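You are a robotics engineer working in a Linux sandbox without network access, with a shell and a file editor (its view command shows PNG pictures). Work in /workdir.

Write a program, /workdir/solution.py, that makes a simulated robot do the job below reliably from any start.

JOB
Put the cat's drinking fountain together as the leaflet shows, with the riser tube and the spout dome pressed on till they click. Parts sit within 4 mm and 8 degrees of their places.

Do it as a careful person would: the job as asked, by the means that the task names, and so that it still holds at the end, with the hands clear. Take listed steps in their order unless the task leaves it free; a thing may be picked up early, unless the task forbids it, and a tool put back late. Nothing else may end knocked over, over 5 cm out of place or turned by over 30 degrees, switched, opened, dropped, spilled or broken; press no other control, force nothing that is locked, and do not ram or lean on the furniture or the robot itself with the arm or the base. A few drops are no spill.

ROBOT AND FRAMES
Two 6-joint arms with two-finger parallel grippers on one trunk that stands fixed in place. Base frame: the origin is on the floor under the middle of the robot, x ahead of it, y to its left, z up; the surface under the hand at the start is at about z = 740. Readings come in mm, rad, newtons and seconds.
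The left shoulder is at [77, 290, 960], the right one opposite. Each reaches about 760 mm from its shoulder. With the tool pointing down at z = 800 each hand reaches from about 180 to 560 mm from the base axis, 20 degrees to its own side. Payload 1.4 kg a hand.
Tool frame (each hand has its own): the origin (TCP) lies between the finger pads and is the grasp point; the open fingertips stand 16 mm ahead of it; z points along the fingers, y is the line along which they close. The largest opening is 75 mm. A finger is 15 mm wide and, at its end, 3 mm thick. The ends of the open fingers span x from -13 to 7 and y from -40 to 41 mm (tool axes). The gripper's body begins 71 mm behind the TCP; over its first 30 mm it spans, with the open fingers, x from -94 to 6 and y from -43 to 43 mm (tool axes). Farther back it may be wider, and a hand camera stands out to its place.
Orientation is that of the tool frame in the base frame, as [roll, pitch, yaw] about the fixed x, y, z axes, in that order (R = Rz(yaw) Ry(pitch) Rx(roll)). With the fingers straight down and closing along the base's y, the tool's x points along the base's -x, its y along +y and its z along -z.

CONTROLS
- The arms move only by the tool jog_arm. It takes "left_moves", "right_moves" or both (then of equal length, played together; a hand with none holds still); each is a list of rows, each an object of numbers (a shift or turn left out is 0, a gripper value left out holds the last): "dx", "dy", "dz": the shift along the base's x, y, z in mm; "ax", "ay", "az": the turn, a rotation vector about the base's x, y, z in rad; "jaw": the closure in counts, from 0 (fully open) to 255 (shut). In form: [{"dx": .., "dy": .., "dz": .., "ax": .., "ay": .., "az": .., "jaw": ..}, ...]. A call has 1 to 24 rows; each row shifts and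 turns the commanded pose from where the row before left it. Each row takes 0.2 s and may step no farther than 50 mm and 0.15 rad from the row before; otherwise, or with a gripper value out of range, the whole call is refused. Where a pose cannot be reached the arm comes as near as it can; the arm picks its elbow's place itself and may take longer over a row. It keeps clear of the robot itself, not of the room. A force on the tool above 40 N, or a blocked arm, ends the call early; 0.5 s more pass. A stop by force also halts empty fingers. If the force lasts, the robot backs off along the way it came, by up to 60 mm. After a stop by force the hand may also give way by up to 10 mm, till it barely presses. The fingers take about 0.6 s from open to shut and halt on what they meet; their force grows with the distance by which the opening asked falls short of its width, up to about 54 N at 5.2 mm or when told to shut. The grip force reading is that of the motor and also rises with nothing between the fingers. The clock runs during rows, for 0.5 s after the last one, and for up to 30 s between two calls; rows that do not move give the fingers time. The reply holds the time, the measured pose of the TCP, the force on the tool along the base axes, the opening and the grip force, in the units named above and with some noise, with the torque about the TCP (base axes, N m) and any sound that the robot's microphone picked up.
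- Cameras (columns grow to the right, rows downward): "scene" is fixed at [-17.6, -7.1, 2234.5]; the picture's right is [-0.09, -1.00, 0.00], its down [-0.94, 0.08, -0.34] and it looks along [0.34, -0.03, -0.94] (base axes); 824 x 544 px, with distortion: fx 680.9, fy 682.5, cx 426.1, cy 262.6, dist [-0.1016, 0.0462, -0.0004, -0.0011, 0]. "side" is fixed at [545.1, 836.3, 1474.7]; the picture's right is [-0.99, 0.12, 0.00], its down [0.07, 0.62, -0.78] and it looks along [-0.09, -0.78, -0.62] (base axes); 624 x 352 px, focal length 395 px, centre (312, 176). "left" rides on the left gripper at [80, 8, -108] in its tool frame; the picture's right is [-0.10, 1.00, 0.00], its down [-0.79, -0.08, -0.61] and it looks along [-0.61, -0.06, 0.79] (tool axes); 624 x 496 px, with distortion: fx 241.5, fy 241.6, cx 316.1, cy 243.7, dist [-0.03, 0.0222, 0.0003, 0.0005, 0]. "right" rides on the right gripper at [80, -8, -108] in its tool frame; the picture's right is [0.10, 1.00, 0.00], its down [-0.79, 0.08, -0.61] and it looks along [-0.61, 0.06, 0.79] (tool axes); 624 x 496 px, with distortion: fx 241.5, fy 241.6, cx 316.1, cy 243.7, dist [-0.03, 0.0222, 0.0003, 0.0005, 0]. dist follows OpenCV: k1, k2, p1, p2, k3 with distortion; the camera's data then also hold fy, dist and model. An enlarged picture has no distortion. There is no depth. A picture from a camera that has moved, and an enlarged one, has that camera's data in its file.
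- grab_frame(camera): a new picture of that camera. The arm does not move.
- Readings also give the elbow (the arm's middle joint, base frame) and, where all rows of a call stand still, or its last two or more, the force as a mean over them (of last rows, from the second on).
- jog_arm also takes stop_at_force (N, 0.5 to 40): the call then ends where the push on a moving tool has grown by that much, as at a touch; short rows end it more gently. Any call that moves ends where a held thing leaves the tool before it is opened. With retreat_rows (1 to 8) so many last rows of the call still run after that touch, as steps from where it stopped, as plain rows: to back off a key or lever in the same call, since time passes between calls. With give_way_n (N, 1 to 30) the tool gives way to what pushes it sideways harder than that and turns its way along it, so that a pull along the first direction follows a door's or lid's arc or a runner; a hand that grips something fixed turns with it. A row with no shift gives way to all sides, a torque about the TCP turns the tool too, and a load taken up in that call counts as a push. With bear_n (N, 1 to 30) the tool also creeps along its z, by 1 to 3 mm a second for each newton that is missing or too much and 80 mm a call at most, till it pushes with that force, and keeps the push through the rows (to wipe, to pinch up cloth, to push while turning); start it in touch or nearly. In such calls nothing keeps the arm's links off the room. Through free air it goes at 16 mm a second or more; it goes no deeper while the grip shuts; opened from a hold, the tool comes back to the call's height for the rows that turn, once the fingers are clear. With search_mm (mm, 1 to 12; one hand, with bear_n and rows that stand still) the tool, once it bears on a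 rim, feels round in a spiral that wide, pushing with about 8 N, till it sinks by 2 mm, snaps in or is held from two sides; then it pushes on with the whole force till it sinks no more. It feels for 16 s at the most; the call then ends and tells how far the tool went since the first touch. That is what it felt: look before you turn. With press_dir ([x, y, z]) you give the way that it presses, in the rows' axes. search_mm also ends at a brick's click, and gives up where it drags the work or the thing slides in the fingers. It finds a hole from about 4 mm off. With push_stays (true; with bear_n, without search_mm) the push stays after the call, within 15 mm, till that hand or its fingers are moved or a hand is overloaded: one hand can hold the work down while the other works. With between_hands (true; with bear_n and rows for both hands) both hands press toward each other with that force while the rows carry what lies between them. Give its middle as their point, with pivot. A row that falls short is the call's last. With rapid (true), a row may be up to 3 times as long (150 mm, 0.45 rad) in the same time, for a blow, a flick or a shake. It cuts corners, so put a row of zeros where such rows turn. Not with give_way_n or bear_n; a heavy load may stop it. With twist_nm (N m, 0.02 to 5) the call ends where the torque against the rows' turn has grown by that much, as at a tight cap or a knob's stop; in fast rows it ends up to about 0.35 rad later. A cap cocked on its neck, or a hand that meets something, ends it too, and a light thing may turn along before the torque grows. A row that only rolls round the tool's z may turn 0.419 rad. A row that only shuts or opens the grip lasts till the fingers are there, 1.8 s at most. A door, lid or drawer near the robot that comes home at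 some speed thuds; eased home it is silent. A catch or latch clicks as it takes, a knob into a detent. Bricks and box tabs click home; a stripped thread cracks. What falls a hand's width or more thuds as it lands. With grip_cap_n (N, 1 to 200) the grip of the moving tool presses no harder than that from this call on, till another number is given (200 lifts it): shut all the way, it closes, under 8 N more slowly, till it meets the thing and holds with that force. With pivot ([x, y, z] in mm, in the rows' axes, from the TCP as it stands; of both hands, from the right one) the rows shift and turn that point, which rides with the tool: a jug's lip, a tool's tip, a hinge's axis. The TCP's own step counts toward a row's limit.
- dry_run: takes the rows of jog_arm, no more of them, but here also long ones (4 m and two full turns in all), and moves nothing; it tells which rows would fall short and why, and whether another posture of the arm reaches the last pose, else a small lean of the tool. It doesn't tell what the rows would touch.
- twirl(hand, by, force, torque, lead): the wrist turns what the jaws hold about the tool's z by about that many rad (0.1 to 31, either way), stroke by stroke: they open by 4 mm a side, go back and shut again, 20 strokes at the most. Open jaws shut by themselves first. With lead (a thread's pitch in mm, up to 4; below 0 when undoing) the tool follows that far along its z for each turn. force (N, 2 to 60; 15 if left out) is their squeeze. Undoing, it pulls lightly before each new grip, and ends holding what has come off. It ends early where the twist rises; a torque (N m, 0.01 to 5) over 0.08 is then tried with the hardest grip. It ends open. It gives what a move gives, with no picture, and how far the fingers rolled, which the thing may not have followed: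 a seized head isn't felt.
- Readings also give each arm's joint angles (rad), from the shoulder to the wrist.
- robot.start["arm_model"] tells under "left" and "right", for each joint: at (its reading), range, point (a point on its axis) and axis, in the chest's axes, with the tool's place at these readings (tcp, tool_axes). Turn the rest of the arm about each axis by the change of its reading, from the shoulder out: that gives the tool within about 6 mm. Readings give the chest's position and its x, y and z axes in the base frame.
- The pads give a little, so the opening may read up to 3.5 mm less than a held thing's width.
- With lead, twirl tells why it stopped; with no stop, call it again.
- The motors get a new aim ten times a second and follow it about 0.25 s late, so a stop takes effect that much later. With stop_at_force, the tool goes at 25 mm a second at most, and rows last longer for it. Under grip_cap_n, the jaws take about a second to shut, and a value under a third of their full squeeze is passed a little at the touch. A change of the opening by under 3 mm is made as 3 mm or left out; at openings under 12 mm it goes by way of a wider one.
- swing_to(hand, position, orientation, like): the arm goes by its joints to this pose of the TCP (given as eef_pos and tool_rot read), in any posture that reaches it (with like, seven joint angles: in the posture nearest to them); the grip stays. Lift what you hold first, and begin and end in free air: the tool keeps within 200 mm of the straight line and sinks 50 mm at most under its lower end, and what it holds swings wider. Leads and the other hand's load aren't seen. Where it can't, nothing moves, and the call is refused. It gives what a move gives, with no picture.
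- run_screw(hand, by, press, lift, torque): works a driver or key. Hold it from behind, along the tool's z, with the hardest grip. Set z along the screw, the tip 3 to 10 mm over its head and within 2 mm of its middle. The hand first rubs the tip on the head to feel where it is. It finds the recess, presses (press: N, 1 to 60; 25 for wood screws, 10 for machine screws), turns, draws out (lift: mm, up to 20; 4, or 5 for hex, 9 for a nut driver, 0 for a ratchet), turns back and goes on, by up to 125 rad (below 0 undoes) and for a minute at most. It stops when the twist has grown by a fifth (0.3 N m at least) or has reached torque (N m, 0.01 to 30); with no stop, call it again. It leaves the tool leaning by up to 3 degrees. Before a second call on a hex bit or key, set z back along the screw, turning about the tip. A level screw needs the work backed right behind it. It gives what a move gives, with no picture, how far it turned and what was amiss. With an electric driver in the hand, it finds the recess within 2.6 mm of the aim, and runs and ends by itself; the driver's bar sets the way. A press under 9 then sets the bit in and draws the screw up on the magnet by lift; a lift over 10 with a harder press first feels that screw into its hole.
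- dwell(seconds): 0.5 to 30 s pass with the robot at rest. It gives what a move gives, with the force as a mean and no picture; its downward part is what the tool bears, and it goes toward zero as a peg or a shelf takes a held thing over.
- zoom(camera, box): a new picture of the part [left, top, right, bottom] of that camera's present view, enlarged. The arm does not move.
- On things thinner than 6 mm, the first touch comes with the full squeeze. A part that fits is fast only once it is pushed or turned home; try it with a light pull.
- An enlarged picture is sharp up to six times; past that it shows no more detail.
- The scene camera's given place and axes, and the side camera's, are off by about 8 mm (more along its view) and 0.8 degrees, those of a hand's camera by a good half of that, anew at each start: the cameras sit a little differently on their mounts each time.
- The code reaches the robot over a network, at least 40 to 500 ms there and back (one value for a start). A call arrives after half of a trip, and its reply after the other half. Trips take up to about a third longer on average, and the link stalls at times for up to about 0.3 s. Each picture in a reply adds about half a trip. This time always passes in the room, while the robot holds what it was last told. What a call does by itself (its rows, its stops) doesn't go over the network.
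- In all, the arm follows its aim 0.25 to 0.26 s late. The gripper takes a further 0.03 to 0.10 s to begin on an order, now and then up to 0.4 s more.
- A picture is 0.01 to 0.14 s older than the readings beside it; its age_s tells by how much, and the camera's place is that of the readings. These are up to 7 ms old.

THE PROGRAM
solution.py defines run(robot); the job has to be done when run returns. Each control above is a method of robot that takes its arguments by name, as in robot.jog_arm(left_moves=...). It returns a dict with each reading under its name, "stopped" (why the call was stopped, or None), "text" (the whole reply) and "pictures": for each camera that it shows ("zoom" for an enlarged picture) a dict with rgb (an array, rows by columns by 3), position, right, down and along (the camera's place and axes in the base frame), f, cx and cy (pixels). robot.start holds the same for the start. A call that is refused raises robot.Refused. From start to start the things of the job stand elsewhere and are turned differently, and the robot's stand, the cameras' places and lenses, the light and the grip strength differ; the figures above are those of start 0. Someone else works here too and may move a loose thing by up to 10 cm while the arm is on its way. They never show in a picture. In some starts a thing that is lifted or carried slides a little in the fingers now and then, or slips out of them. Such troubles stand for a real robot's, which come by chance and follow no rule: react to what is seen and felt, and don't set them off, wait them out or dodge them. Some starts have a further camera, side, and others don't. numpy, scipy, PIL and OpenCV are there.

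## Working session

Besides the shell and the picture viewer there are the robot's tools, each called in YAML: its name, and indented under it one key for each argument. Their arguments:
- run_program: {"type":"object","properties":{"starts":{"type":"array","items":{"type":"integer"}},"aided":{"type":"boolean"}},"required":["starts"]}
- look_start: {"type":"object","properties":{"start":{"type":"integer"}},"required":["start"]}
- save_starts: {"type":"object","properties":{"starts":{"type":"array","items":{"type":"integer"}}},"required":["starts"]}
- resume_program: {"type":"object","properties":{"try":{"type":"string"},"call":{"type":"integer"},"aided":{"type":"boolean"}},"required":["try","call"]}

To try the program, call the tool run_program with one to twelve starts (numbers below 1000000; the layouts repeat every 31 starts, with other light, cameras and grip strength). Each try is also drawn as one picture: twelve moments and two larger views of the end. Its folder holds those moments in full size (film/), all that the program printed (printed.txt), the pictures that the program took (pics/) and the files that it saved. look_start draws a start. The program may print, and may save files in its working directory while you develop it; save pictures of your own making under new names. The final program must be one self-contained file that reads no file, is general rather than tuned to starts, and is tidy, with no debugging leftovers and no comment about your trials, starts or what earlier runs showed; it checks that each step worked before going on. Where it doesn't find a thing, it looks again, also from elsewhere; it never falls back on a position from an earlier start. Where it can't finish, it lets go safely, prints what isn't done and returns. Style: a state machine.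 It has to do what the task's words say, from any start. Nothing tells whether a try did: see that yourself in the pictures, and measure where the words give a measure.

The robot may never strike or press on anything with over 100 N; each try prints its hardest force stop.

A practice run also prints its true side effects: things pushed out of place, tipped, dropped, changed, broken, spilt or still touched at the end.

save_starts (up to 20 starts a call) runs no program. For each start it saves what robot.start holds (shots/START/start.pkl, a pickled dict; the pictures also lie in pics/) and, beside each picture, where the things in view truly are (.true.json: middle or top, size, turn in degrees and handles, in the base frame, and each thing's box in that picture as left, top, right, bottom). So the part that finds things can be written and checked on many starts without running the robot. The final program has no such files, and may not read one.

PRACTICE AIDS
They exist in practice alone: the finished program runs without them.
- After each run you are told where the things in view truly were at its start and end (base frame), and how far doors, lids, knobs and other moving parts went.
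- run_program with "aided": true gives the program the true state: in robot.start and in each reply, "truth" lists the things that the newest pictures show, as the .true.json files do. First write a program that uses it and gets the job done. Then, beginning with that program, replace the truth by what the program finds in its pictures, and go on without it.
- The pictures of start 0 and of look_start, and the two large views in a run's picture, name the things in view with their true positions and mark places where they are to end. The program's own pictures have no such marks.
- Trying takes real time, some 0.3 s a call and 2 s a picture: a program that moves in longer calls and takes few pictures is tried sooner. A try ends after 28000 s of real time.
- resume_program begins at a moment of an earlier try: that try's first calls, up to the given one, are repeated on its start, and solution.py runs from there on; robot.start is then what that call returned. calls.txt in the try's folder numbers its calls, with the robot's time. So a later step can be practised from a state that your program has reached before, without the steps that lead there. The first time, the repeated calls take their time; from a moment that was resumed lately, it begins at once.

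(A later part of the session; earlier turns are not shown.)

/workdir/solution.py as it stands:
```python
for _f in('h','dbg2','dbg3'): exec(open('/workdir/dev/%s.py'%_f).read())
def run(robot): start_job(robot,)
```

View /workdir/runs/043_start55/film.png

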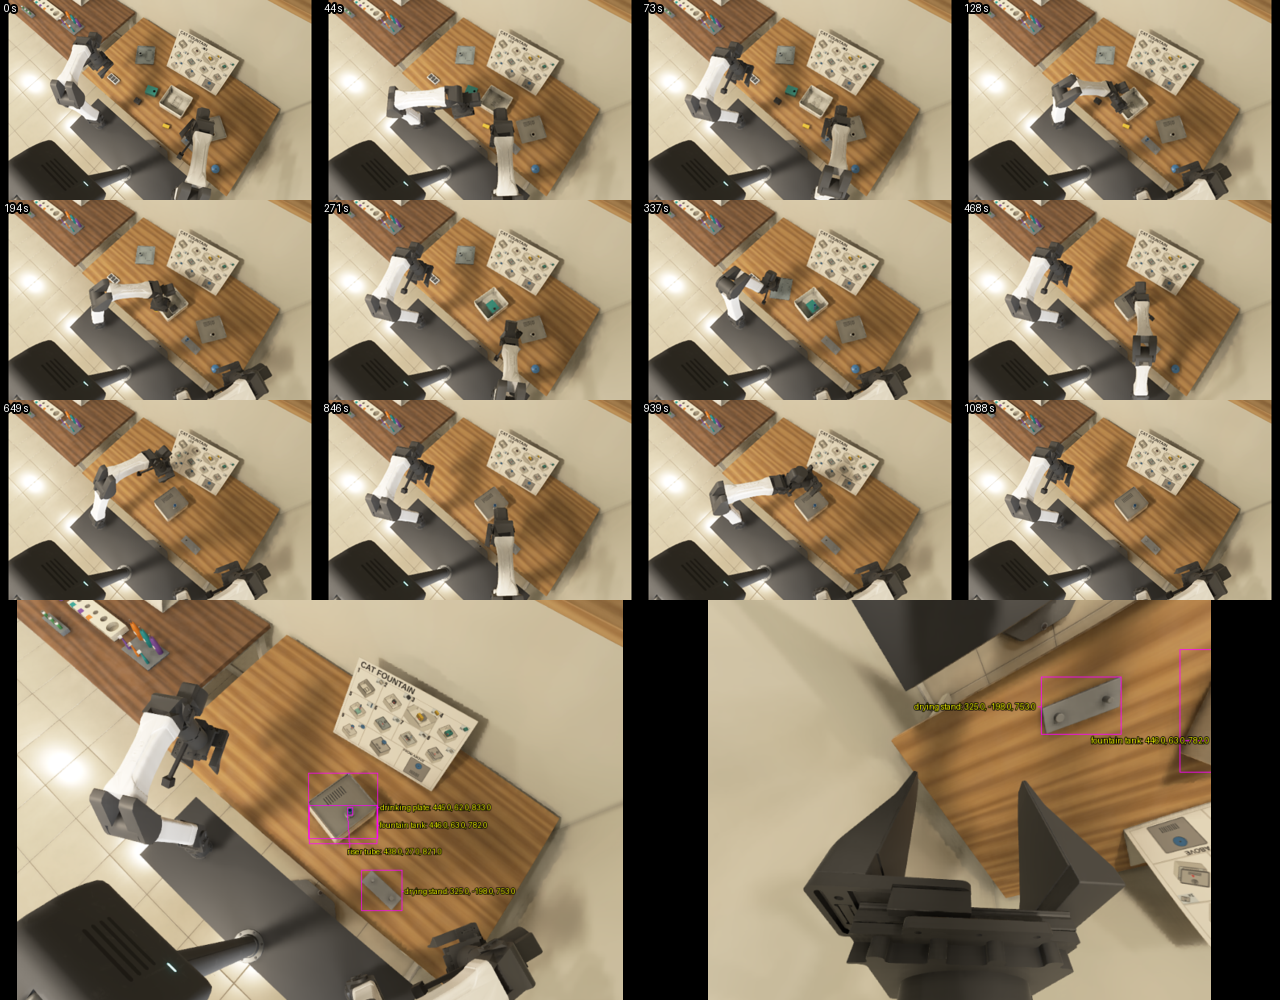

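```bash
cd /workdir; tail -5 /tmp/s1.txt; grep -c . /tmp/s1.txt; grep -i fail /tmp/s1.txt | head -20; ps aux | grep plansim | head; cat dev/build.sh; cat dev/stub.sh; wc -l dev/p*.py
```

```text
172 ok legs 11 23s tank [400. -73.]  
173 ok legs 10 23s tank [353.  -1.]  
174 ok legs 9 28s tank [451.  49.]  
175 ok legs 10 25s tank [422.   2.]  
176 ok legs 9 22s tank [424. -46.]  
85
157 FAIL legs 5 167s tank [477. 151.] {'cover: no route': 10} ['moved tank to [551. 151.]']
agent    13276  0.0  0.0   4320  2652 ?        S    09:43   0:00 grep plansim
#!/bin/bash
# concatenates the parts into solution.py
cd /workdir
python - <<'P'
import glob
head='''"""Puts the cat's drinking fountain together: pump, foam, cover, riser, deck, filter, plate, dome.

The parts are found by colour and outline, and followed with the hands' cameras in a Kalman filter
that also learns the arms' errors. A planner picks hands, grips and stops on the table, and the
state machine Job carries each part to the tank, fits it, checks it, and recovers from setbacks.
"""
'''
body='\n\n\n'.join(open(f).read().strip('\n') for f in sorted(glob.glob('dev/p[0-9]_*.py')))
open('solution.py','w').write(head+body+'\n\n\ndef run(robot):\n    Job(robot).run()\n')
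P
python -m pyflakes solution.py 2>/dev/null; python -c "import ast;ast.parse(open('solution.py').read())"; wc -l solution.py; awk 'length>120' solution.py | wc -l
#!/bin/bash
# dev stub: arguments go to start_job
printf "for _f in('h','dbg2','dbg3'): exec(open('/workdir/dev/%%s.py'%%_f).read())\ndef run(robot): start_job(robot,$1)\n" > /workdir/solution.py; cat /workdir/solution.py
    77 dev/p1_geom.py
   148 dev/p2_shape.py
   126 dev/p3_parts.py
   227 dev/p4_fit.py
   217 dev/p5_arm.py
   239 dev/p6_world.py
   510 dev/p7_plan.py
   275 dev/p8_find.py
   528 dev/p9_job.py
    98 dev/plansim.py
    13 dev/plot.py
  2458 total
```

```bash
cd /workdir; cat dev/p9_job.py
```

```text
# ---------------------------------------------------------------- the job

WEIGHTS = {'tank': 2.4, 'deck': 0.7, 'plate': 0.7, 'pump': 0.6}
DRAG_PRESS = 4.0
# Where the left hand waits (x, y, z, yaw), and where it goes if its arm hides something from there.
PARKS = ((235, 385, 1020, 0.5), (235, 135, 1020, -0.6))
# Points, with the distances from which the hands look at them, that together show the whole table.
RASTER = [((800, y, 900), 500) for y in (150, -100)]
RASTER += [((x, y, TABLE), 330) for x in (350, 600) for y in (-130, 130, 400, -400)]
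# Where on the table both hands work best.
BEST_REACH = np.array([400, 0])
MOST_TRIES = 14
MOST_ROUTES = 12
MOST_SETBACKS = 30


class Setback(Exception):
    """Something went otherwise than planned."""


class Job:
    """The state machine. Each state is a method that returns the name of the next state."""

    def __init__(self, robot):
        self.robot, self.world = robot, World(robot)
        self.arms, self.fitted, self.tries = self.world.arms, self.world.fitted, collections.Counter()
        self.sought, self.fresh, self.tank_is_set = [*COLOURS, 'leaflet'], [], False
        self.arm, self.name = self.arms['left'], 'tank'
        self.goal = self.leg = self.place = self.aimed = self.opening = None

    def run(self, state='prepare'):
        while state:
            try:
                state = getattr(self, state)()
            except (Setback, self.robot.Refused) as setback:
                print(f'{self.name}: {setback}')
                state = 'recover' if self.may_try('setbacks', MOST_SETBACKS) else 'finish'

    def may_try(self, what, most):
        self.tries[what] += 1
        return self.tries[what] <= most

    # ------------------------------------------------------------ moves

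    def guard(self, stopped):
        if stopped:
            raise Setback(stopped)

    def travel(self, arm, target, **options):
        """Takes a hand, with what it holds, round all things to a pose."""
        if not arm.aim_is_sure:
            arm.renew_aim()
        held = self.world.contents(arm.side)
        points = [hand_points(max(arm.opening, options.get('jaw', 0)))]
        points += [apply(self.world.local[name], bulk(SHAPES[name])) for name in held]
        path = Room(self.world, held).way(arm, target, np.concatenate(points))
        if path is None:
            raise Setback('no clear way')
        for name in held:
            self.world.loosen(name, spread(1, 1.2))
        self.guard(arm.follow(path, **options))

    def park(self, arms, place=PARKS[0]):
        for arm in arms:
            read = shift(place[0], arm.sign * place[1], place[2]) @ pointing(arm.sign * place[3])
            pose = arm.true_pose(inverse(arm.root, read))
            if norm(arm.miss(pose)[:3]) > 40:
                self.travel(arm, pose)

    def work_with(self, arm):
        """Makes this the working arm, and gets the other one out of its way."""
        self.park(other for other in self.arms.values() if other is not arm)
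        self.arm = arm

    def look_out(self, point, distance):
        """Brings a hand's camera to where it sees a point. Says whether it could."""
        arm, pose = lookout(self.world, np.array(point), distance)
        if arm:
            self.work_with(arm)
            self.travel(arm, pose, jaw=WIDEST)
            self.world.lookouts.append(apply(pose, arm.mount[:3, 3]))
        return arm is not None

    def rise(self, height):
        """Lifts the working hand straight up, as far as it reaches."""
        arm = self.arm
        targets = [shift(0, 0, height * k) @ arm.pose for k in (1, 0.8, 0.6, 0.4, 0.2)]
        self.guard(arm.move(next((pose for pose in targets if joint_room(arm.joints(pose)) > 0), targets[-1])))

    def touch_down(self, tool):
        """Goes to a pose, lowers the held part from there till it stands, and lets it go."""
        for depth in range(0, 300, 9):
            target = shift(0, 0, -depth) @ tool
            self.guard(self.arm.move(target, 6, free=False))
            if depth and self.arm.miss(target)[2] < -4.5:
                break
        self.let_go()

    def let_go(self):
        self.arm.load = (0.0, np.zeros(3))
        self.arm.relax()
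        self.arm.send([], jaw=min(max(self.arm.width, self.arm.opening) + OPEN_TO_LEAVE, WIDEST), rest=2)
        self.world.shapes[self.name] = SHAPES[self.name]

    def has_room(self, tool, opening):
        """Whether the working hand reaches that pose and touches nothing there but the part."""
        clearance = Room(self.world, [self.name]).clearance(apply(tool, hand_points(opening)))
        return clearance >= 0 and joint_room(self.arm.joints(tool)) > 0.02

    # ------------------------------------------------------------ the part at hand

    @property
    def is_held(self):
        return self.name in self.world.things() and self.world.parent[self.name] in SIDES

    def tool_for(self, pose, above=0.0):
        return shift(0, 0, above) @ pose @ inv(self.world.local[self.name])

    def seat(self):
        """Where the part belongs in the tank."""
        return self.world.pose('tank') @ self.place

    def guided_seat(self):
        """The seat, shifted to where the nozzle or the riser that guides the part truly stands."""
        world, seat = self.world, self.seat()
        if self.name == 'riser':
            axis = (apply(world.pose('pump'), (0, 8, 40)) + apply(world.pose('cover'), (0, 21.25, 40))) / 2
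        elif self.name in (*RIMS, 'dome'):
            axis = apply(world.pose('riser'), (0, 0, 85))
        else:
            return seat
        return shift(*(axis - apply(seat, guide(self.name)))[:2]) @ seat

    def height(self):
        """How high the part's highest lower corner stands above its place."""
        corners = apply(self.world.pose(self.name), underside(SHAPES[self.name].corners, 999))
        return apply(inv(self.seat()), corners)[:, 2].max()

    def is_seated(self):
        pose = inv(self.seat()) @ self.world.pose(self.name)
        spin = wrap(yaw_of(pose), 2 * np.pi / SYMMETRY[self.name])
        return norm(pose[:2, 3]) < 3 and self.height() < 3.5 and max(abs(spin), lean_of(pose)) < rad(5)

    def rest_in_seat(self):
        seat = self.seat() @ turn('z', yaw_of(inv(self.seat()) @ self.world.pose(self.name)))
        self.world.settle(self.name, seat, spread((1, 1, 0.4), (0.5, 0.5, 2)))

    def has_passed(self, seat, height, wriggle=0.0):
        """Whether the part is past an edge at that height over its seat, if need be after a wriggle so wide."""
        self.look_at_work()
        passed = self.height() < height - min(3.5, 0.45 * height)
        if passed or not wriggle:
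            return passed
        self.guard(self.arm.wriggle(self.tool_for(seat(), height - 9), wriggle, rad(2.5)))
        return self.has_passed(seat, height)

    def pass_level(self, seat, height, wriggle=0.0):
        """Lowers the part, level, past an edge at that height over its seat. Says whether it passed."""
        for _ in range(2):
            self.guard(self.arm.move(self.tool_for(seat(), height + 7), 7, free=False))
            self.look_at_work()
        self.guard(self.arm.trace([self.tool_for(seat(), height + above) for above in (2, -12)], 4))
        return self.has_passed(seat, height, wriggle)

    def slanted_tool(self, *slant):
        spin = inv(PLACES[self.name]) @ self.place
        return self.tool_for(self.guided_seat() @ inv(spin) @ slanted(self.name, *slant) @ spin)

    def slants(self):
        """The corners, each with a share of the slant, that leave the hand most room."""
        room, points = Room(self.world, enclosed(self.name)), hand_points(self.arm.opening)
        found = []
        for corner, share in itertools.product(ENTRIES[self.name].corners, (1, 0.6, 0.3)):
            tools = np.array([self.slanted_tool(corner, share, aside, -4) for aside in (1, -0.3)])
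            cramped = (max(4 - room.clearance(carried(tools, points)).min(), 0) / 3) ** 2
            strained = np.maximum(1 - joint_room(self.arm.joints(tools)).min() / 0.06, 0) * 3
            found.append((cramped + strained + 1.5 * (1 - share), corner, share))
        found.sort(key=lambda item: item[0])
        return [(corner, share) for cost, corner, share in found[:3] if cost < found[0][0] + 0.55]

    # ------------------------------------------------------------ looks

    def is_gone(self, name, fit, framed):
        """Whether a fit shows that a thing is no longer where it was."""
        if name == self.name:
            return name not in self.fitted and fit.share > 0.35 and fit.match < (0.22 if self.is_held else 0.3)
        if name == 'tank' and name in framed:
            return fit.share > 0.12 and fit.match < (0.46 if fit.share > 0.25 else 0.37)
        return name not in self.fitted and fit.share > 0.6 and fit.match < 0.2 and self.may_try(('alarm', name), 2)

    def look(self, margin=5.0, others=(), framed=()):
        """Looks at the part, and at others as far as they show, with the working hand's camera.
        Says whether the part was seen well."""
        world = self.world
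        if self.is_held:
            world.loosen(self.name, spread(0.2, 0.3))
        fits = world.look(self.arm.side, [*others, self.name], [self.name, *framed], margin)
        gone = [name for name, fit in fits.items() if self.is_gone(name, fit, framed)]
        for name in gone:
            if world.parent[name] not in SIDES:
                world.forget(name)
        if gone:
            raise Setback('not where expected: ' + ', '.join(gone))
        return fits[self.name].is_good

    def look_at_work(self, margin=3):
        self.world.loosen('tank', spread((1, 1, 0), (0, 0, 0.6)))
        return self.look(margin, ['tank', *(name for name in self.fitted if name != self.name)], ['tank'])

    def look_around(self):
        return self.look(90, [name for name in self.world.things() if name not in ('leaflet', self.name)])

    def missing(self):
        return [name for name in self.sought if name not in self.world.local]

    def vantages(self):
        """Brings the arms into one posture after another, and names the camera to search with."""
        lost = [self.world.last_seen[name] for name in self.missing() if name in self.world.last_seen]
        for pose in lost:
            if self.is_held or self.look_out((*pose[:2, 3], TABLE + 20), 300):
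                yield self.arm.side
        for place in PARKS:
            self.park(self.arms.values(), place)
            yield 'scene'
        for point, distance in RASTER:
            if not self.is_held and self.look_out(point, distance):
                yield self.arm.side

    # ------------------------------------------------------------ states: finding and planning

    def prepare(self):
        """Finds how each hand's camera sits."""
        for side, arm in self.arms.items():
            for opening in (WIDEST, 30):
                arm.send([], jaw=opening, rest=3)
                self.world.calibrate(side)
        return 'survey'

    def survey(self):
        """Seeks the things whose places are unknown, from one vantage after another."""
        for source in self.vantages() if self.missing() else ():
            search = Search(self.world, source)
            self.fresh += [name for name in self.missing() if search.find(name)]
            if not self.missing():
                break
        self.sought = [name for name in self.sought if name in self.world.local or name not in FIXTURES]
        return 'inspect'

    def inspect(self):
        """Has a hand's camera make sure of the newly found things, the largest first."""
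        world = self.world
        self.fresh = largest_first(set(self.fresh) & set(world.things()) - {'leaflet', *self.fitted})
        if self.is_held or not self.fresh:
            world.mark_table()
            return 'choose'
        first = self.fresh.pop(0)
        middle = world.corners([first]).mean(0)
        if self.look_out(middle, 290):
            for name in [first] + [name for name in self.fresh if norm(world.pose(name)[:3, 3] - middle) < 200]:
                fit = world.look(self.arm.side, [name], [name], 10)[name]
                if name != first and fit.share > 0.7 and fit.is_good:
                    self.fresh.remove(name)
                if name == first and fit.share > 0.5 and fit.match < 0.3 and self.may_try(('refuted', name), 3):
                    (world.forget if self.tries[name] else world.refute)(name)
                    return 'survey'
        return 'inspect'

    def choose(self):
        """Picks the next part, or first the tank if the parts go in better with it standing elsewhere."""
        left, known = [name for name in PLACES if name not in self.fitted], self.world.things()
        if not left:
            return 'finish'
        if 'tank' not in known or left[0] not in known:
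            return 'finish' if not self.may_try('search', 6) else 'put_away' if self.is_held else 'survey'
        if not self.is_held:
            self.goal = None if self.tank_is_set else best_tank_pose(self.world, [n for n in left if n in known])
            self.tank_is_set = self.goal is None
            self.name = left[0] if self.tank_is_set else 'tank'
        return 'plan'

    def plan(self):
        """Finds the next leg of the part's route."""
        world, name = self.world, self.name
        routes = (Planner(world, name, thorough=thorough).route(self.goal) for thorough in (False, True))
        leg = next(filter(None, routes), None) if self.may_try(name, MOST_TRIES) else None
        if leg is None:
            print(f'{name}: no route')
            self.tank_is_set = name == 'tank' or 'plate' in self.fitted
            return 'finish' if not self.may_try('routes', MOST_ROUTES) else 'put_away' if self.is_held else 'unblock'
        self.leg = leg
        self.place = inv(world.pose('tank')) @ leg.target if leg.final else PLACES.get(name)
        self.work_with(self.arms[leg.side])
        return 'carry' if self.is_held else 'approach'

    def unblock(self):
        """With no route for the part, it tries in turn: another place for the tank, a fresh look at the
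        part, and then dragging it or moving another part out of the way."""
        world, name = self.world, self.name
        self.tries['blocked', name] += 1
        if self.goal is not None or self.tries['blocked', name] in (1, 2, 5):
            if name in world.last_seen or self.tries['blocked', name] > 1:
                world.forget(name)
            return 'choose'
        planner, pose = Planner(world, name, thorough=True), world.pose(name)
        is_stuck = np.isinf(planner.taking()[1]).all()
        self.leg = planner.drag() if is_stuck and name in DRAGGED and lean_of(pose) < 0.1 else None
        if self.leg:
            return 'drag'
        middle = pose[:2, 3] if is_stuck else (world.pose('tank')[:2, 3] + 2 * BEST_REACH) / 3
        loose = set(world.contents(None)) - {'tank', 'riser', *FIXTURES}
        for other in sorted(loose, key=lambda other: norm(world.corners([other])[:, :2] - middle).min())[:4]:
            self.goal = Planner(world, other).free_spot(middle)
            if self.goal is not None and norm(self.goal[:2, 3] - world.pose(other)[:2, 3]) > 50:
                self.name = other
                return 'plan'
        world.forget(name)
        return 'choose'

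    # ------------------------------------------------------------ states: moving a part

    def approach(self):
        """Brings the open hand over the part, and sees whether all stands as planned."""
        world, arm, name, leg = self.world, self.arm, self.name, self.leg
        opening = min(leg.width + OPEN_TO_TAKE, WIDEST)
        self.aimed = world.pose(name) @ leg.take
        above = world.corners([name])[:, 2].max() + TIP - self.aimed[2, 3]
        self.travel(arm, shift(0, 0, above + 35) @ self.aimed, jaw=opening)
        if self.look_around() and self.goal is None and name not in ROUND_PARTS and self.is_seated():
            return 'accept'
        tool = world.pose(name) @ leg.take
        if norm(between(self.aimed, tool) / (1, 1, 1, 0.01, 0.01, 0.01)) > 35 or not self.has_room(tool, opening):
            return 'plan'
        self.guard(arm.move(shift(0, 0, above + 8) @ tool, 8))
        return 'take'

    def take(self):
        world, arm, name, leg = self.world, self.arm, self.name, self.leg
        if not self.look() and np.trace(world.relative(name, arm.side)[1][:3, :3]) > 4.5 ** 2:
            raise Setback('hidden from the hand')
        self.guard(arm.reach(world.pose(name) @ leg.take, 8))
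        if arm.miss(world.pose(name) @ leg.take)[2] < -4:
            raise Setback('the fingers met something')
        self.look()
        arm.width = leg.width
        self.guard(arm.relax(jaw=0, rest=5))
        if name in SQUASH and abs(arm.opening / leg.width - SQUASH[name]) < 0.22:
            squeeze = (arm.opening + 0.7) / leg.width - 1
            world.shapes[name] = SHAPES[name].squashed(1 + np.abs(leg.grip[:3, 1]) * squeeze)
        elif name in SQUASH or abs(arm.opening - leg.width + 1) > 4.5 or arm.opening < 1:
            raise Setback('the grip is wrong')
        local = inv(arm.pose) @ world.pose(name) @ leg.take @ inv(leg.grip)
        world.put(name, arm.side, shift(0, inv(leg.grip)[1, 3] - local[1, 3]) @ local, spread((1.5, 1, 1), 1.5))
        arm.load = WEIGHTS.get(name, 0.0), apply(world.local[name], SHAPES[name].corners.mean(0))
        self.opening, self.aimed, arm.snapped = arm.opening, None, False
        self.rise(35)
        self.look()
        return 'carry'

    def carry(self):
        if self.goal is not None or not self.leg.final:
            self.travel(self.arm, self.tool_for(self.leg.target, 25))
            return 'set_down'
        self.aimed = self.tool_for(self.seat())
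        self.travel(self.arm, self.tool_for(self.guided_seat(), hover(self.name)))
        self.look_at_work(20)
        if not self.has_room(self.tool_for(self.seat(), 4), self.arm.opening):
            raise Setback('no room for the hand')
        return 'line_up' if self.name in PAST_PUMP else 'fit'

    def set_down(self):
        world, name = self.world, self.name
        self.look_around()
        self.touch_down(self.tool_for(self.leg.target))
        world.hand_over(name, None, spread((1.5, 1.5, 2), 2))
        world.settle(name, self.leg.target, spread((999, 999, 0.3), (0.2, 0.2, 999)))
        self.tank_is_set |= self.leg.final and name == 'tank'
        self.rise(50)
        self.look_around()
        return 'choose' if self.leg.final else 'plan'

    def drag(self):
        """Presses the shut fingertips on the part's top and slides it over the table."""
        world, arm, leg = self.world, self.arms[self.leg.side], self.leg
        step = shift(*leg.target[:2, 3] - world.pose(self.name)[:2, 3])
        self.work_with(arm)
        self.travel(arm, shift(0, 0, 40) @ world.pose(self.name) @ leg.take, jaw=40)
        self.look_around()
        tool = world.pose(self.name) @ leg.take
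        self.guard(arm.move(shift(0, 0, 12) @ tool, 8, jaw=0))
        arm.width, arm.load = 0.0, (-DRAG_PRESS, (0, 0, TIP))
        stopped = arm.trace([tool, step @ tool], 3)
        arm.load = 0.0, np.zeros(3)
        self.guard(stopped)
        self.rise(50)
        world.put(self.name, None, leg.target, standing_doubt(self.name, leg.target, 15, 15))
        self.fresh.append(self.name)
        return 'inspect'

    # ------------------------------------------------------------ states: fitting a part

    def line_up(self):
        """Takes foam or cover down past the pump's top."""
        def seat():
            return shift(*self.world.pose('tank')[:3, 1] * PAST_PUMP[self.name]) @ self.seat()

        if any(self.pass_level(seat, PUMP_TOP) for _ in range(3)):
            return 'fit'
        raise Setback('does not pass the pump')

    def fit(self):
        """Brings the part into its opening."""
        arm, entry = self.arm, ENTRIES[self.name]
        arm.snapped = False
        for corner, share in itertools.islice(itertools.cycle(self.slants()), 6):
            self.guard(arm.move(self.slanted_tool(corner, share, 1, 7), 8))
            self.look_at_work()
            self.guard(arm.reach(self.slanted_tool(corner, share, 1, 4), 5, self.world.local[self.name][:3, 3]))
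            stops = [(share, 1, -4.5), (share, -1.2, -5.5), (0.3 * share, -1.3, -9), (0, 0, -13)]
            self.guard(arm.trace([self.slanted_tool(corner, *stop) for stop in stops], 3.5))
            if self.has_passed(self.guided_seat, entry.height, 4.5):
                return 'press' if self.name in ROUND_PARTS else 'thread' if self.name in RIMS else 'settle'
            self.guard(arm.move(self.tool_for(self.guided_seat(), entry.height + 10), 8, free=False))
            self.world.loosen(self.name, spread(0.7, 2))
        raise Setback('does not go in')

    def thread(self):
        """Slides a tray down the riser and past the tank's rim."""
        if any(self.pass_level(self.seat, RIMS[self.name], wriggle) for wriggle in (2.5, 3.5, 2.5, 4.5)):
            return 'settle'
        raise Setback('does not pass the rim')

    def settle(self):
        self.guard(self.arm.move(self.tool_for(self.seat(), -6), 5, free=False))
        return 'release'

    def press(self):
        """Presses riser or dome on till it clicks. A part that has caught on a rim is stirred off it."""
        arm = self.arm
        for _ in range(2):
            if self.height() > 4.5:
                self.guard(arm.wriggle(self.tool_for(self.guided_seat(), -5), 4, 0))
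            if not arm.snapped:
                self.guard(arm.press(self.world.local[self.name][:3, 3]))
            if arm.snapped:
                return 'release'
            self.look_at_work()
        raise Setback('no click')

    def release(self):
        world, name = self.world, self.name
        is_home = name in ROUND_PARTS or self.is_seated()
        self.let_go()
        world.hand_over(name, 'tank', free_doubt(name, world.local[name], 1.2, 1.5))
        self.aimed = None
        if is_home:
            self.rest_in_seat()
        if is_home and name in (*ROUND_PARTS, *RIMS):
            self.fitted.append(name)
        self.rise(max(TABLE + 135 - self.arm.pose[2, 3], 40))
        return 'check'

    def check(self):
        """Sees whether the part sits in its place; if not, it is taken again."""
        self.look_at_work()
        if self.name in self.fitted or self.is_seated():
            return 'accept'
        print(f'{self.name}: not seen in its place')
        return 'plan'

    def accept(self):
        world, name = self.world, self.name
        if world.parent[name] != 'tank':
            world.hand_over(name, 'tank', spread(0.1, 0.1))
        self.rest_in_seat()
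        world.lookouts.clear()
        world.votes.pop(name, None)
        world.votes.pop('tank', None)
        if name not in self.fitted:
            self.fitted.append(name)
        return 'choose'

    # ------------------------------------------------------------ states: setbacks and the end

    def recover(self):
        """Gets the hand into free air, and finds out whether it still holds the part."""
        world, arm, name = self.world, self.arm, self.name
        if self.is_held and name in ROUND_PARTS and arm.snapped and 'tank' in world.local:
            return 'release'
        if self.aimed is not None:
            world.failures.append((arm.side, self.aimed))
            self.aimed = None
        if self.is_held:
            arm.send([], rest=4)
            if arm.opening < 0.5 * self.opening:
                world.forget(name)
        if not self.is_held:
            if arm.is_shut and arm.width:
                self.let_go()
            self.fresh.append(name)
            self.rise(max(TABLE + 160 - arm.pose[2, 3], 10))
            return 'survey'
        self.rise(max(TABLE + (35 if name == 'tank' else 135) - world.corners([name])[:, 2].min(), 5))
        world.loosen(name, spread(5, 8))
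        return 'survey' if world.look(arm.side, [name], [name])[name].is_good else 'put_away'

    def put_away(self):
        """Sets the held part down on a free spot of the table, to seek it there anew."""
        spot = Planner(self.world, self.name, thorough=True).free_spot()
        if spot is not None:
            with contextlib.suppress(Setback):
                self.travel(self.arm, self.tool_for(spot, 45))
        self.touch_down(self.arm.pose)
        self.world.forget(self.name)
        self.rise(120)
        return 'survey'

    def finish(self):
        """Leaves the hands empty and clear, and tells what is not done."""
        if self.is_held:
            with contextlib.suppress(Setback, self.robot.Refused):
                self.put_away()
        for arm in self.arms.values():
            with contextlib.suppress(Setback, self.robot.Refused):
                self.park([arm])
        left = [name for name in PLACES if name not in self.fitted]
        print('Not fitted: ' + ', '.join(left) if left else 'The fountain is put together.')
        return None
```

```bash
cd /workdir; cat dev/p5_arm.py dev/p1_geom.py
```

```text
# ---------------------------------------------------------------- the arms

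UPPER, FORE, FORE_BEND, WRIST = 264.0, np.hypot(60, 245), np.arctan2(60, 245), 74.0
WRIST_TO_TCP = np.array([44.0, 0.0, 166.3])
JOINT_LOW = np.array([-2.0, -1.53, FORE_BEND + 0.12, -1.53, -1.53, -2.055])
JOINT_HIGH = np.array([2.0, 2.05, 3.05, 1.53, 1.53, 2.055])
BACKLASH = np.array([0.0028, 0.0007, 0, 0, 0.0008, 0.0006])
JOINT_PLAY = np.array([0.0052, 0.015, 0.01, 0.011, 0.009, 0.0068]) + BACKLASH
JOINT_PACE = np.array([0.07, 0.07, 0.08, 0.08, 0.1, 0.12])
JOINT_STIFFNESS = np.array([70.0, 70.0, 70.0, 14.0, 14.0, 12.0]) * 1000


def forward(root, q):
    fore, hand = q[1] + q[2] - FORE_BEND, q[1] + q[2] + q[3]
    out = 20 + UPPER * np.sin(q[1]) + FORE * np.sin(fore) + WRIST * np.sin(hand)
    up = UPPER * np.cos(q[1]) + FORE * np.cos(fore) + WRIST * np.cos(hand)
    return (flat(*root, q[0]) @ shift(out, 0, up) @ turn('y', hand) @ turn('x', q[4]) @ turn('z', q[5])
            @ shift(*WRIST_TO_TCP))


def inverse(root, poses):
    """Joint angles for any array of tool poses; an arm that falls short is given as straight."""
    axes = poses[..., :3, :3]
    wrist = poses[..., :3, 3] - axes @ WRIST_TO_TCP - root
    swing = np.arctan2(wrist[..., 1], wrist[..., 0])
    c, s = np.cos(swing)[..., None], np.sin(swing)[..., None]
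    ahead, aside = c * axes[..., 0, :] + s * axes[..., 1, :], c * axes[..., 1, :] - s * axes[..., 0, :]
    hand = np.arctan2(ahead[..., 2], axes[..., 2, 2]) % (2 * np.pi)
    out = np.hypot(wrist[..., 0], wrist[..., 1]) - 20 - WRIST * np.sin(hand)
    up = wrist[..., 2] - WRIST * np.cos(hand)
    bend = np.arccos(np.clip((out ** 2 + up ** 2 - UPPER ** 2 - FORE ** 2) / (2 * UPPER * FORE), -1, 1))
    upper = np.arctan2(out, up) - np.arctan2(FORE * np.sin(bend), UPPER + FORE * np.cos(bend))
    return np.stack([swing, upper, bend + FORE_BEND, hand - upper - bend - FORE_BEND,
                     -np.arcsin(np.clip(aside[..., 2], -1, 1)), np.arctan2(aside[..., 0], aside[..., 1])], -1)


def joint_room(q):
    """How far (rad) the nearest joint is from its end; a nearly straight elbow counts as one."""
    return np.minimum(np.minimum(q - JOINT_LOW, JOINT_HIGH - q).min(-1), (q[..., 2] - FORE_BEND - 0.3) / 2)


def pointing(yaw, tilt=0.0):
    """The tool pointing down with its body toward yaw, the fingers swung that way by tilt."""
    return turn('z', yaw) @ turn('y', np.pi - tilt)


class Arm:
    """One arm. Poses given to it and by it are true ones: each joint's reading is put right by a
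    lasting offset and a passing drift, both of which the hand's camera has shown. Commands make up
    for the play that friction and backlash give each joint."""

    def __init__(self, robot, side):
        self.robot, self.side = robot, side
        self.sign = 1 if side == 'left' else -1
        self.root = np.array(robot.start['arm_model'][side]['point'][0], float) * (1, 1, 0)
        self.root += robot.start['chest position']
        self.offset, self.drift, self.sag, self.travel = np.zeros(6), np.zeros(6), np.zeros(6), 0.0
        self.q, self.snapped, self.aim_is_sure = None, False, True
        self.width, self.load = 0.0, (0.0, np.zeros(3))
        self.note(robot.start)
        self.aim = self.read
        self.mount = inv(self.read) @ camera_pose(robot.start['pictures'][side])

    def note(self, reply):
        read = shift(*reply[self.side + '_eef_pos'])
        read[:3, :3] = Rotation.from_euler('xyz', reply[self.side + '_tool_rot']).as_matrix()
        self.set_reading(read)
        self.opening = reply[self.side + '_opening']
        self.force = np.array(reply[self.side + '_wrist_force'])
        self.is_shut = reply[self.side + '_finger_force'] > 10
        self.reply = reply
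        self.snapped |= any(sound in reply.get('text', '') for sound in ('snap', 'click'))

    def set_reading(self, read):
        q = inverse(self.root, read)
        if self.q is not None:
            q = np.clip(self.q, q - BACKLASH, q + BACKLASH)
            self.travel += np.abs(q - self.q).max()
        self.read, self.q = read, q

    def true_pose(self, q):
        return forward(self.root, q + self.offset + self.drift)

    @property
    def pose(self):
        return self.true_pose(self.q)

    def faces(self):
        """Triangles that roughly cover the arm."""
        upper = flat(*self.root, self.q[0]) @ shift(20) @ turn('y', self.q[1])
        fore = upper @ shift(0, 0, UPPER) @ turn('y', self.q[2] - FORE_BEND)
        return np.concatenate([apply(upper, LINK), apply(fore, LINK), apply(self.pose, hand_faces(self.opening))])

    def joints(self, poses):
        """The joint readings at which the tool truly stands at these poses."""
        return inverse(self.root, poses) - self.offset - self.drift

    def send(self, aims, jaw=None, rest=0, **options):
        """Commands these poses, a row or more each. Returns why the arm stopped early, if it did."""
        rows, last = [], self.aim
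        for aim in aims:
            step = between(last, aim)
            count = int(max(norm(step[:3]) / 48, norm(step[3:]) / 0.145)) + 1
            rows += [dict(zip(('dx', 'dy', 'dz', 'ax', 'ay', 'az'), (step / count).tolist()))] * count
            last = aim
        rows += [{'dx': 0.0}] * max(rest, not rows)
        if jaw is not None:
            rows[0] = dict(rows[0], jaw=int(round(np.clip(255 * (1 - jaw / WIDEST), 0, 255))))
        for first in range(0, len(rows), 24):
            self.note(self.robot.jog_arm(**{self.side + '_moves': rows[first:first + 24]}, **options))
            if self.reply['stopped']:
                self.aim, self.aim_is_sure = self.read, False
                return self.reply['stopped']
        self.aim = last
        return None

    def command(self, path, **options):
        """Commands these joint angles, with the lead that the sag and the load call for."""
        path = [np.clip(q + self.bias(q), JOINT_LOW - 0.004, JOINT_HIGH + 0.004) for q in path]
        return self.send([forward(self.root, q) for q in path], **options)

    def bias(self, q):
        weight, point = self.load
        return self.sag + (self.lead_for((0, 0, weight), point, q) if weight else 0)

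    def renew_aim(self):
        """After a stop the commanded pose is known only roughly: this sets it anew, in free air."""
        aim = forward(self.root, self.q + self.bias(self.q))
        try:
            self.note(self.robot.swing_to(hand=self.side, position=aim[:3, 3].tolist(),
                                          orientation=Rotation.from_matrix(aim[:3, :3]).as_euler('xyz').tolist(),
                                          like=list(self.reply[self.side + '_joint angles'])))
        except self.robot.Refused:
            return
        self.aim, self.aim_is_sure = aim, not self.reply['stopped']

    def follow(self, path, free=True, **options):
        """Moves through joint readings, one a row. In free air it learns how far the joints sag."""
        commands, last, way, before = [], self.q, np.zeros(6), self.q
        for q in path:
            moving = np.abs(q - last) > 0.002
            self.q = np.where(moving & ((q - last) * way < 0), last, self.q)
            way = np.where(moving, np.sign(q - last), way)
            last = np.where(moving, q, last)
            commands.append(q + way * JOINT_PLAY)
        stopped = self.command(commands, **options)
        if free and not stopped and self.aim_is_sure:
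            lag = inverse(self.root, self.aim) - self.q - way * JOINT_PLAY - self.bias(self.q)
            if np.abs(lag).max() > 0.09:
                self.aim, self.aim_is_sure = self.read, False
                return 'the arm fell short'
            self.sag += 0.4 * (np.abs(self.q - before) > 0.012) * np.clip(lag, -0.02, 0.02)
        return stopped

    def line(self, target, pace, start=None):
        """Joint readings along the straight way to a true pose, gently begun and ended."""
        start = self.pose if start is None else start
        step = between(start, target)
        count = int(max(norm(step[:3]) / pace, norm(step[3:]) / (0.004 * pace)) * 1.25) + 1
        return self.joints(np.array([nudge(start, step * k) for k in eased(count)]))

    def move(self, target, pace=12.0, **options):
        return self.follow(self.line(target, pace), **options)

    def reach(self, target, pace, point=(0, 0, 0)):
        """Moves to a pose, and again while a point of the tool has come to rest a little off its place."""
        for _ in range(3):
            stopped = self.move(target, pace)
            if stopped or not 1.6 < norm(self.miss(target, point)[:3]) < 16:
                break
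        return stopped

    def relax(self, **options):
        """Takes all push off the joints, so that the hand stays where it is."""
        return self.command([self.q], **options)

    def slopes(self, point, q):
        """How the tool shifts at one of its points, and how it turns, with each joint."""
        poses = np.array([self.true_pose(q + step) for step in np.eye(7, 6) * 1e-5]) @ shift(*point)
        rates = (poses[:6] - poses[6]) / 1e-5
        spins = rates[:, :3, :3] @ poses[6, :3, :3].T
        return np.c_[rates[:, :3, 3], spins[:, (2, 0, 1), (1, 2, 0)]].T

    def miss(self, target, point=(0, 0, 0)):
        return between(self.pose @ shift(*point), target @ shift(*point))

    def lead_for(self, force, point, q):
        """How far the commands must lead the joints for that force (N) at a point of the tool."""
        return self.slopes(point, q)[:3].T @ force / JOINT_STIFFNESS

    def trace(self, stops, pace):
        """Goes through several poses, on a way where it may meet something."""
        lines = [self.line(stop, pace, start) for start, stop in zip([self.pose, *stops], stops)]
        return self.follow(np.concatenate(lines), free=False)

    def wriggle(self, target, radius, angle):
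        """Bears down toward a pose while it circles and turns to and fro about the upright, ever wider."""
        steps = [np.array([radius * np.cos(0.8 * k), radius * np.sin(0.8 * k), 0, 0, 0, angle * np.sin(0.55 * k)])
                 * (k + 4) / 26 for k in range(23)]
        return self.follow(self.joints(np.array([nudge(target, step) for step in steps] + [target])), free=False)

    def press(self, point):
        """Presses straight down with a point of the tool, ever harder, till something snaps or the
        command leads by as much as the robot allows."""
        for force in range(4, 33, 2):
            lead = self.lead_for((0, 0, -force), point, self.q)
            if lead[1] > 0.175 or self.command([self.q + lead], rest=2) or self.snapped:
                break
        return self.command([self.q + lead * k for k in (0.6, 0.3, 0.1)])


def eased(count):
    """Fractions of a way, one a row, that start and end slowly."""
    speed = np.minimum(np.minimum(np.arange(1, count + 1), np.arange(count, 0, -1)), 2.5)
    return np.cumsum(speed) / speed.sum()


import collections
import contextlib
import copy
import itertools

import cv2
import numpy as np
from scipy.spatial import ConvexHull
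from scipy.spatial.transform import Rotation

# ---------------------------------------------------------------- poses (4 x 4 matrices, mm)


def turn(axis, angle):
    """The pose that turns by angle (rad) about the axis 'x', 'y' or 'z'."""
    pose = np.eye(4)
    i, j = {'x': (1, 2), 'y': (2, 0), 'z': (0, 1)}[axis]
    pose[i, i] = pose[j, j] = np.cos(angle)
    pose[j, i] = np.sin(angle)
    pose[i, j] = -np.sin(angle)
    return pose


def shift(x=0.0, y=0.0, z=0.0):
    pose = np.eye(4)
    pose[:3, 3] = x, y, z
    return pose


def flat(x, y, z, yaw):
    return shift(x, y, z) @ turn('z', yaw)


def inv(pose):
    out = np.eye(4)
    out[:3, :3] = pose[:3, :3].T
    out[:3, 3] = -pose[:3, :3].T @ pose[:3, 3]
    return out


def apply(pose, points):
    return np.asarray(points, float) @ pose[:3, :3].T + pose[:3, 3]


def nudge(pose, step):
    """Shifts a pose by step[:3] and turns it about its own origin by step[3:], in outer axes."""
    out = pose.copy()
    out[:3, :3] = cv2.Rodrigues(np.asarray(step[3:], float))[0] @ pose[:3, :3]
    out[:3, 3] += step[:3]
    return out


def between(start, end):
    """The step that nudges start to end."""
    spin = Rotation.from_matrix(end[:3, :3] @ start[:3, :3].T).as_rotvec()
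    return np.r_[end[:3, 3] - start[:3, 3], spin]


def yaw_of(pose):
    return np.arctan2(pose[1, 0] - pose[0, 1], pose[0, 0] + pose[1, 1])


def lean_of(pose):
    return np.arccos(np.clip(pose[2, 2], -1, 1))


def wrap(angle, period=2 * np.pi):
    return (angle + period / 2) % period - period / 2


def norm(vectors, axis=-1):
    return np.linalg.norm(vectors, axis=axis)


rad = np.radians
deg = np.degrees
```

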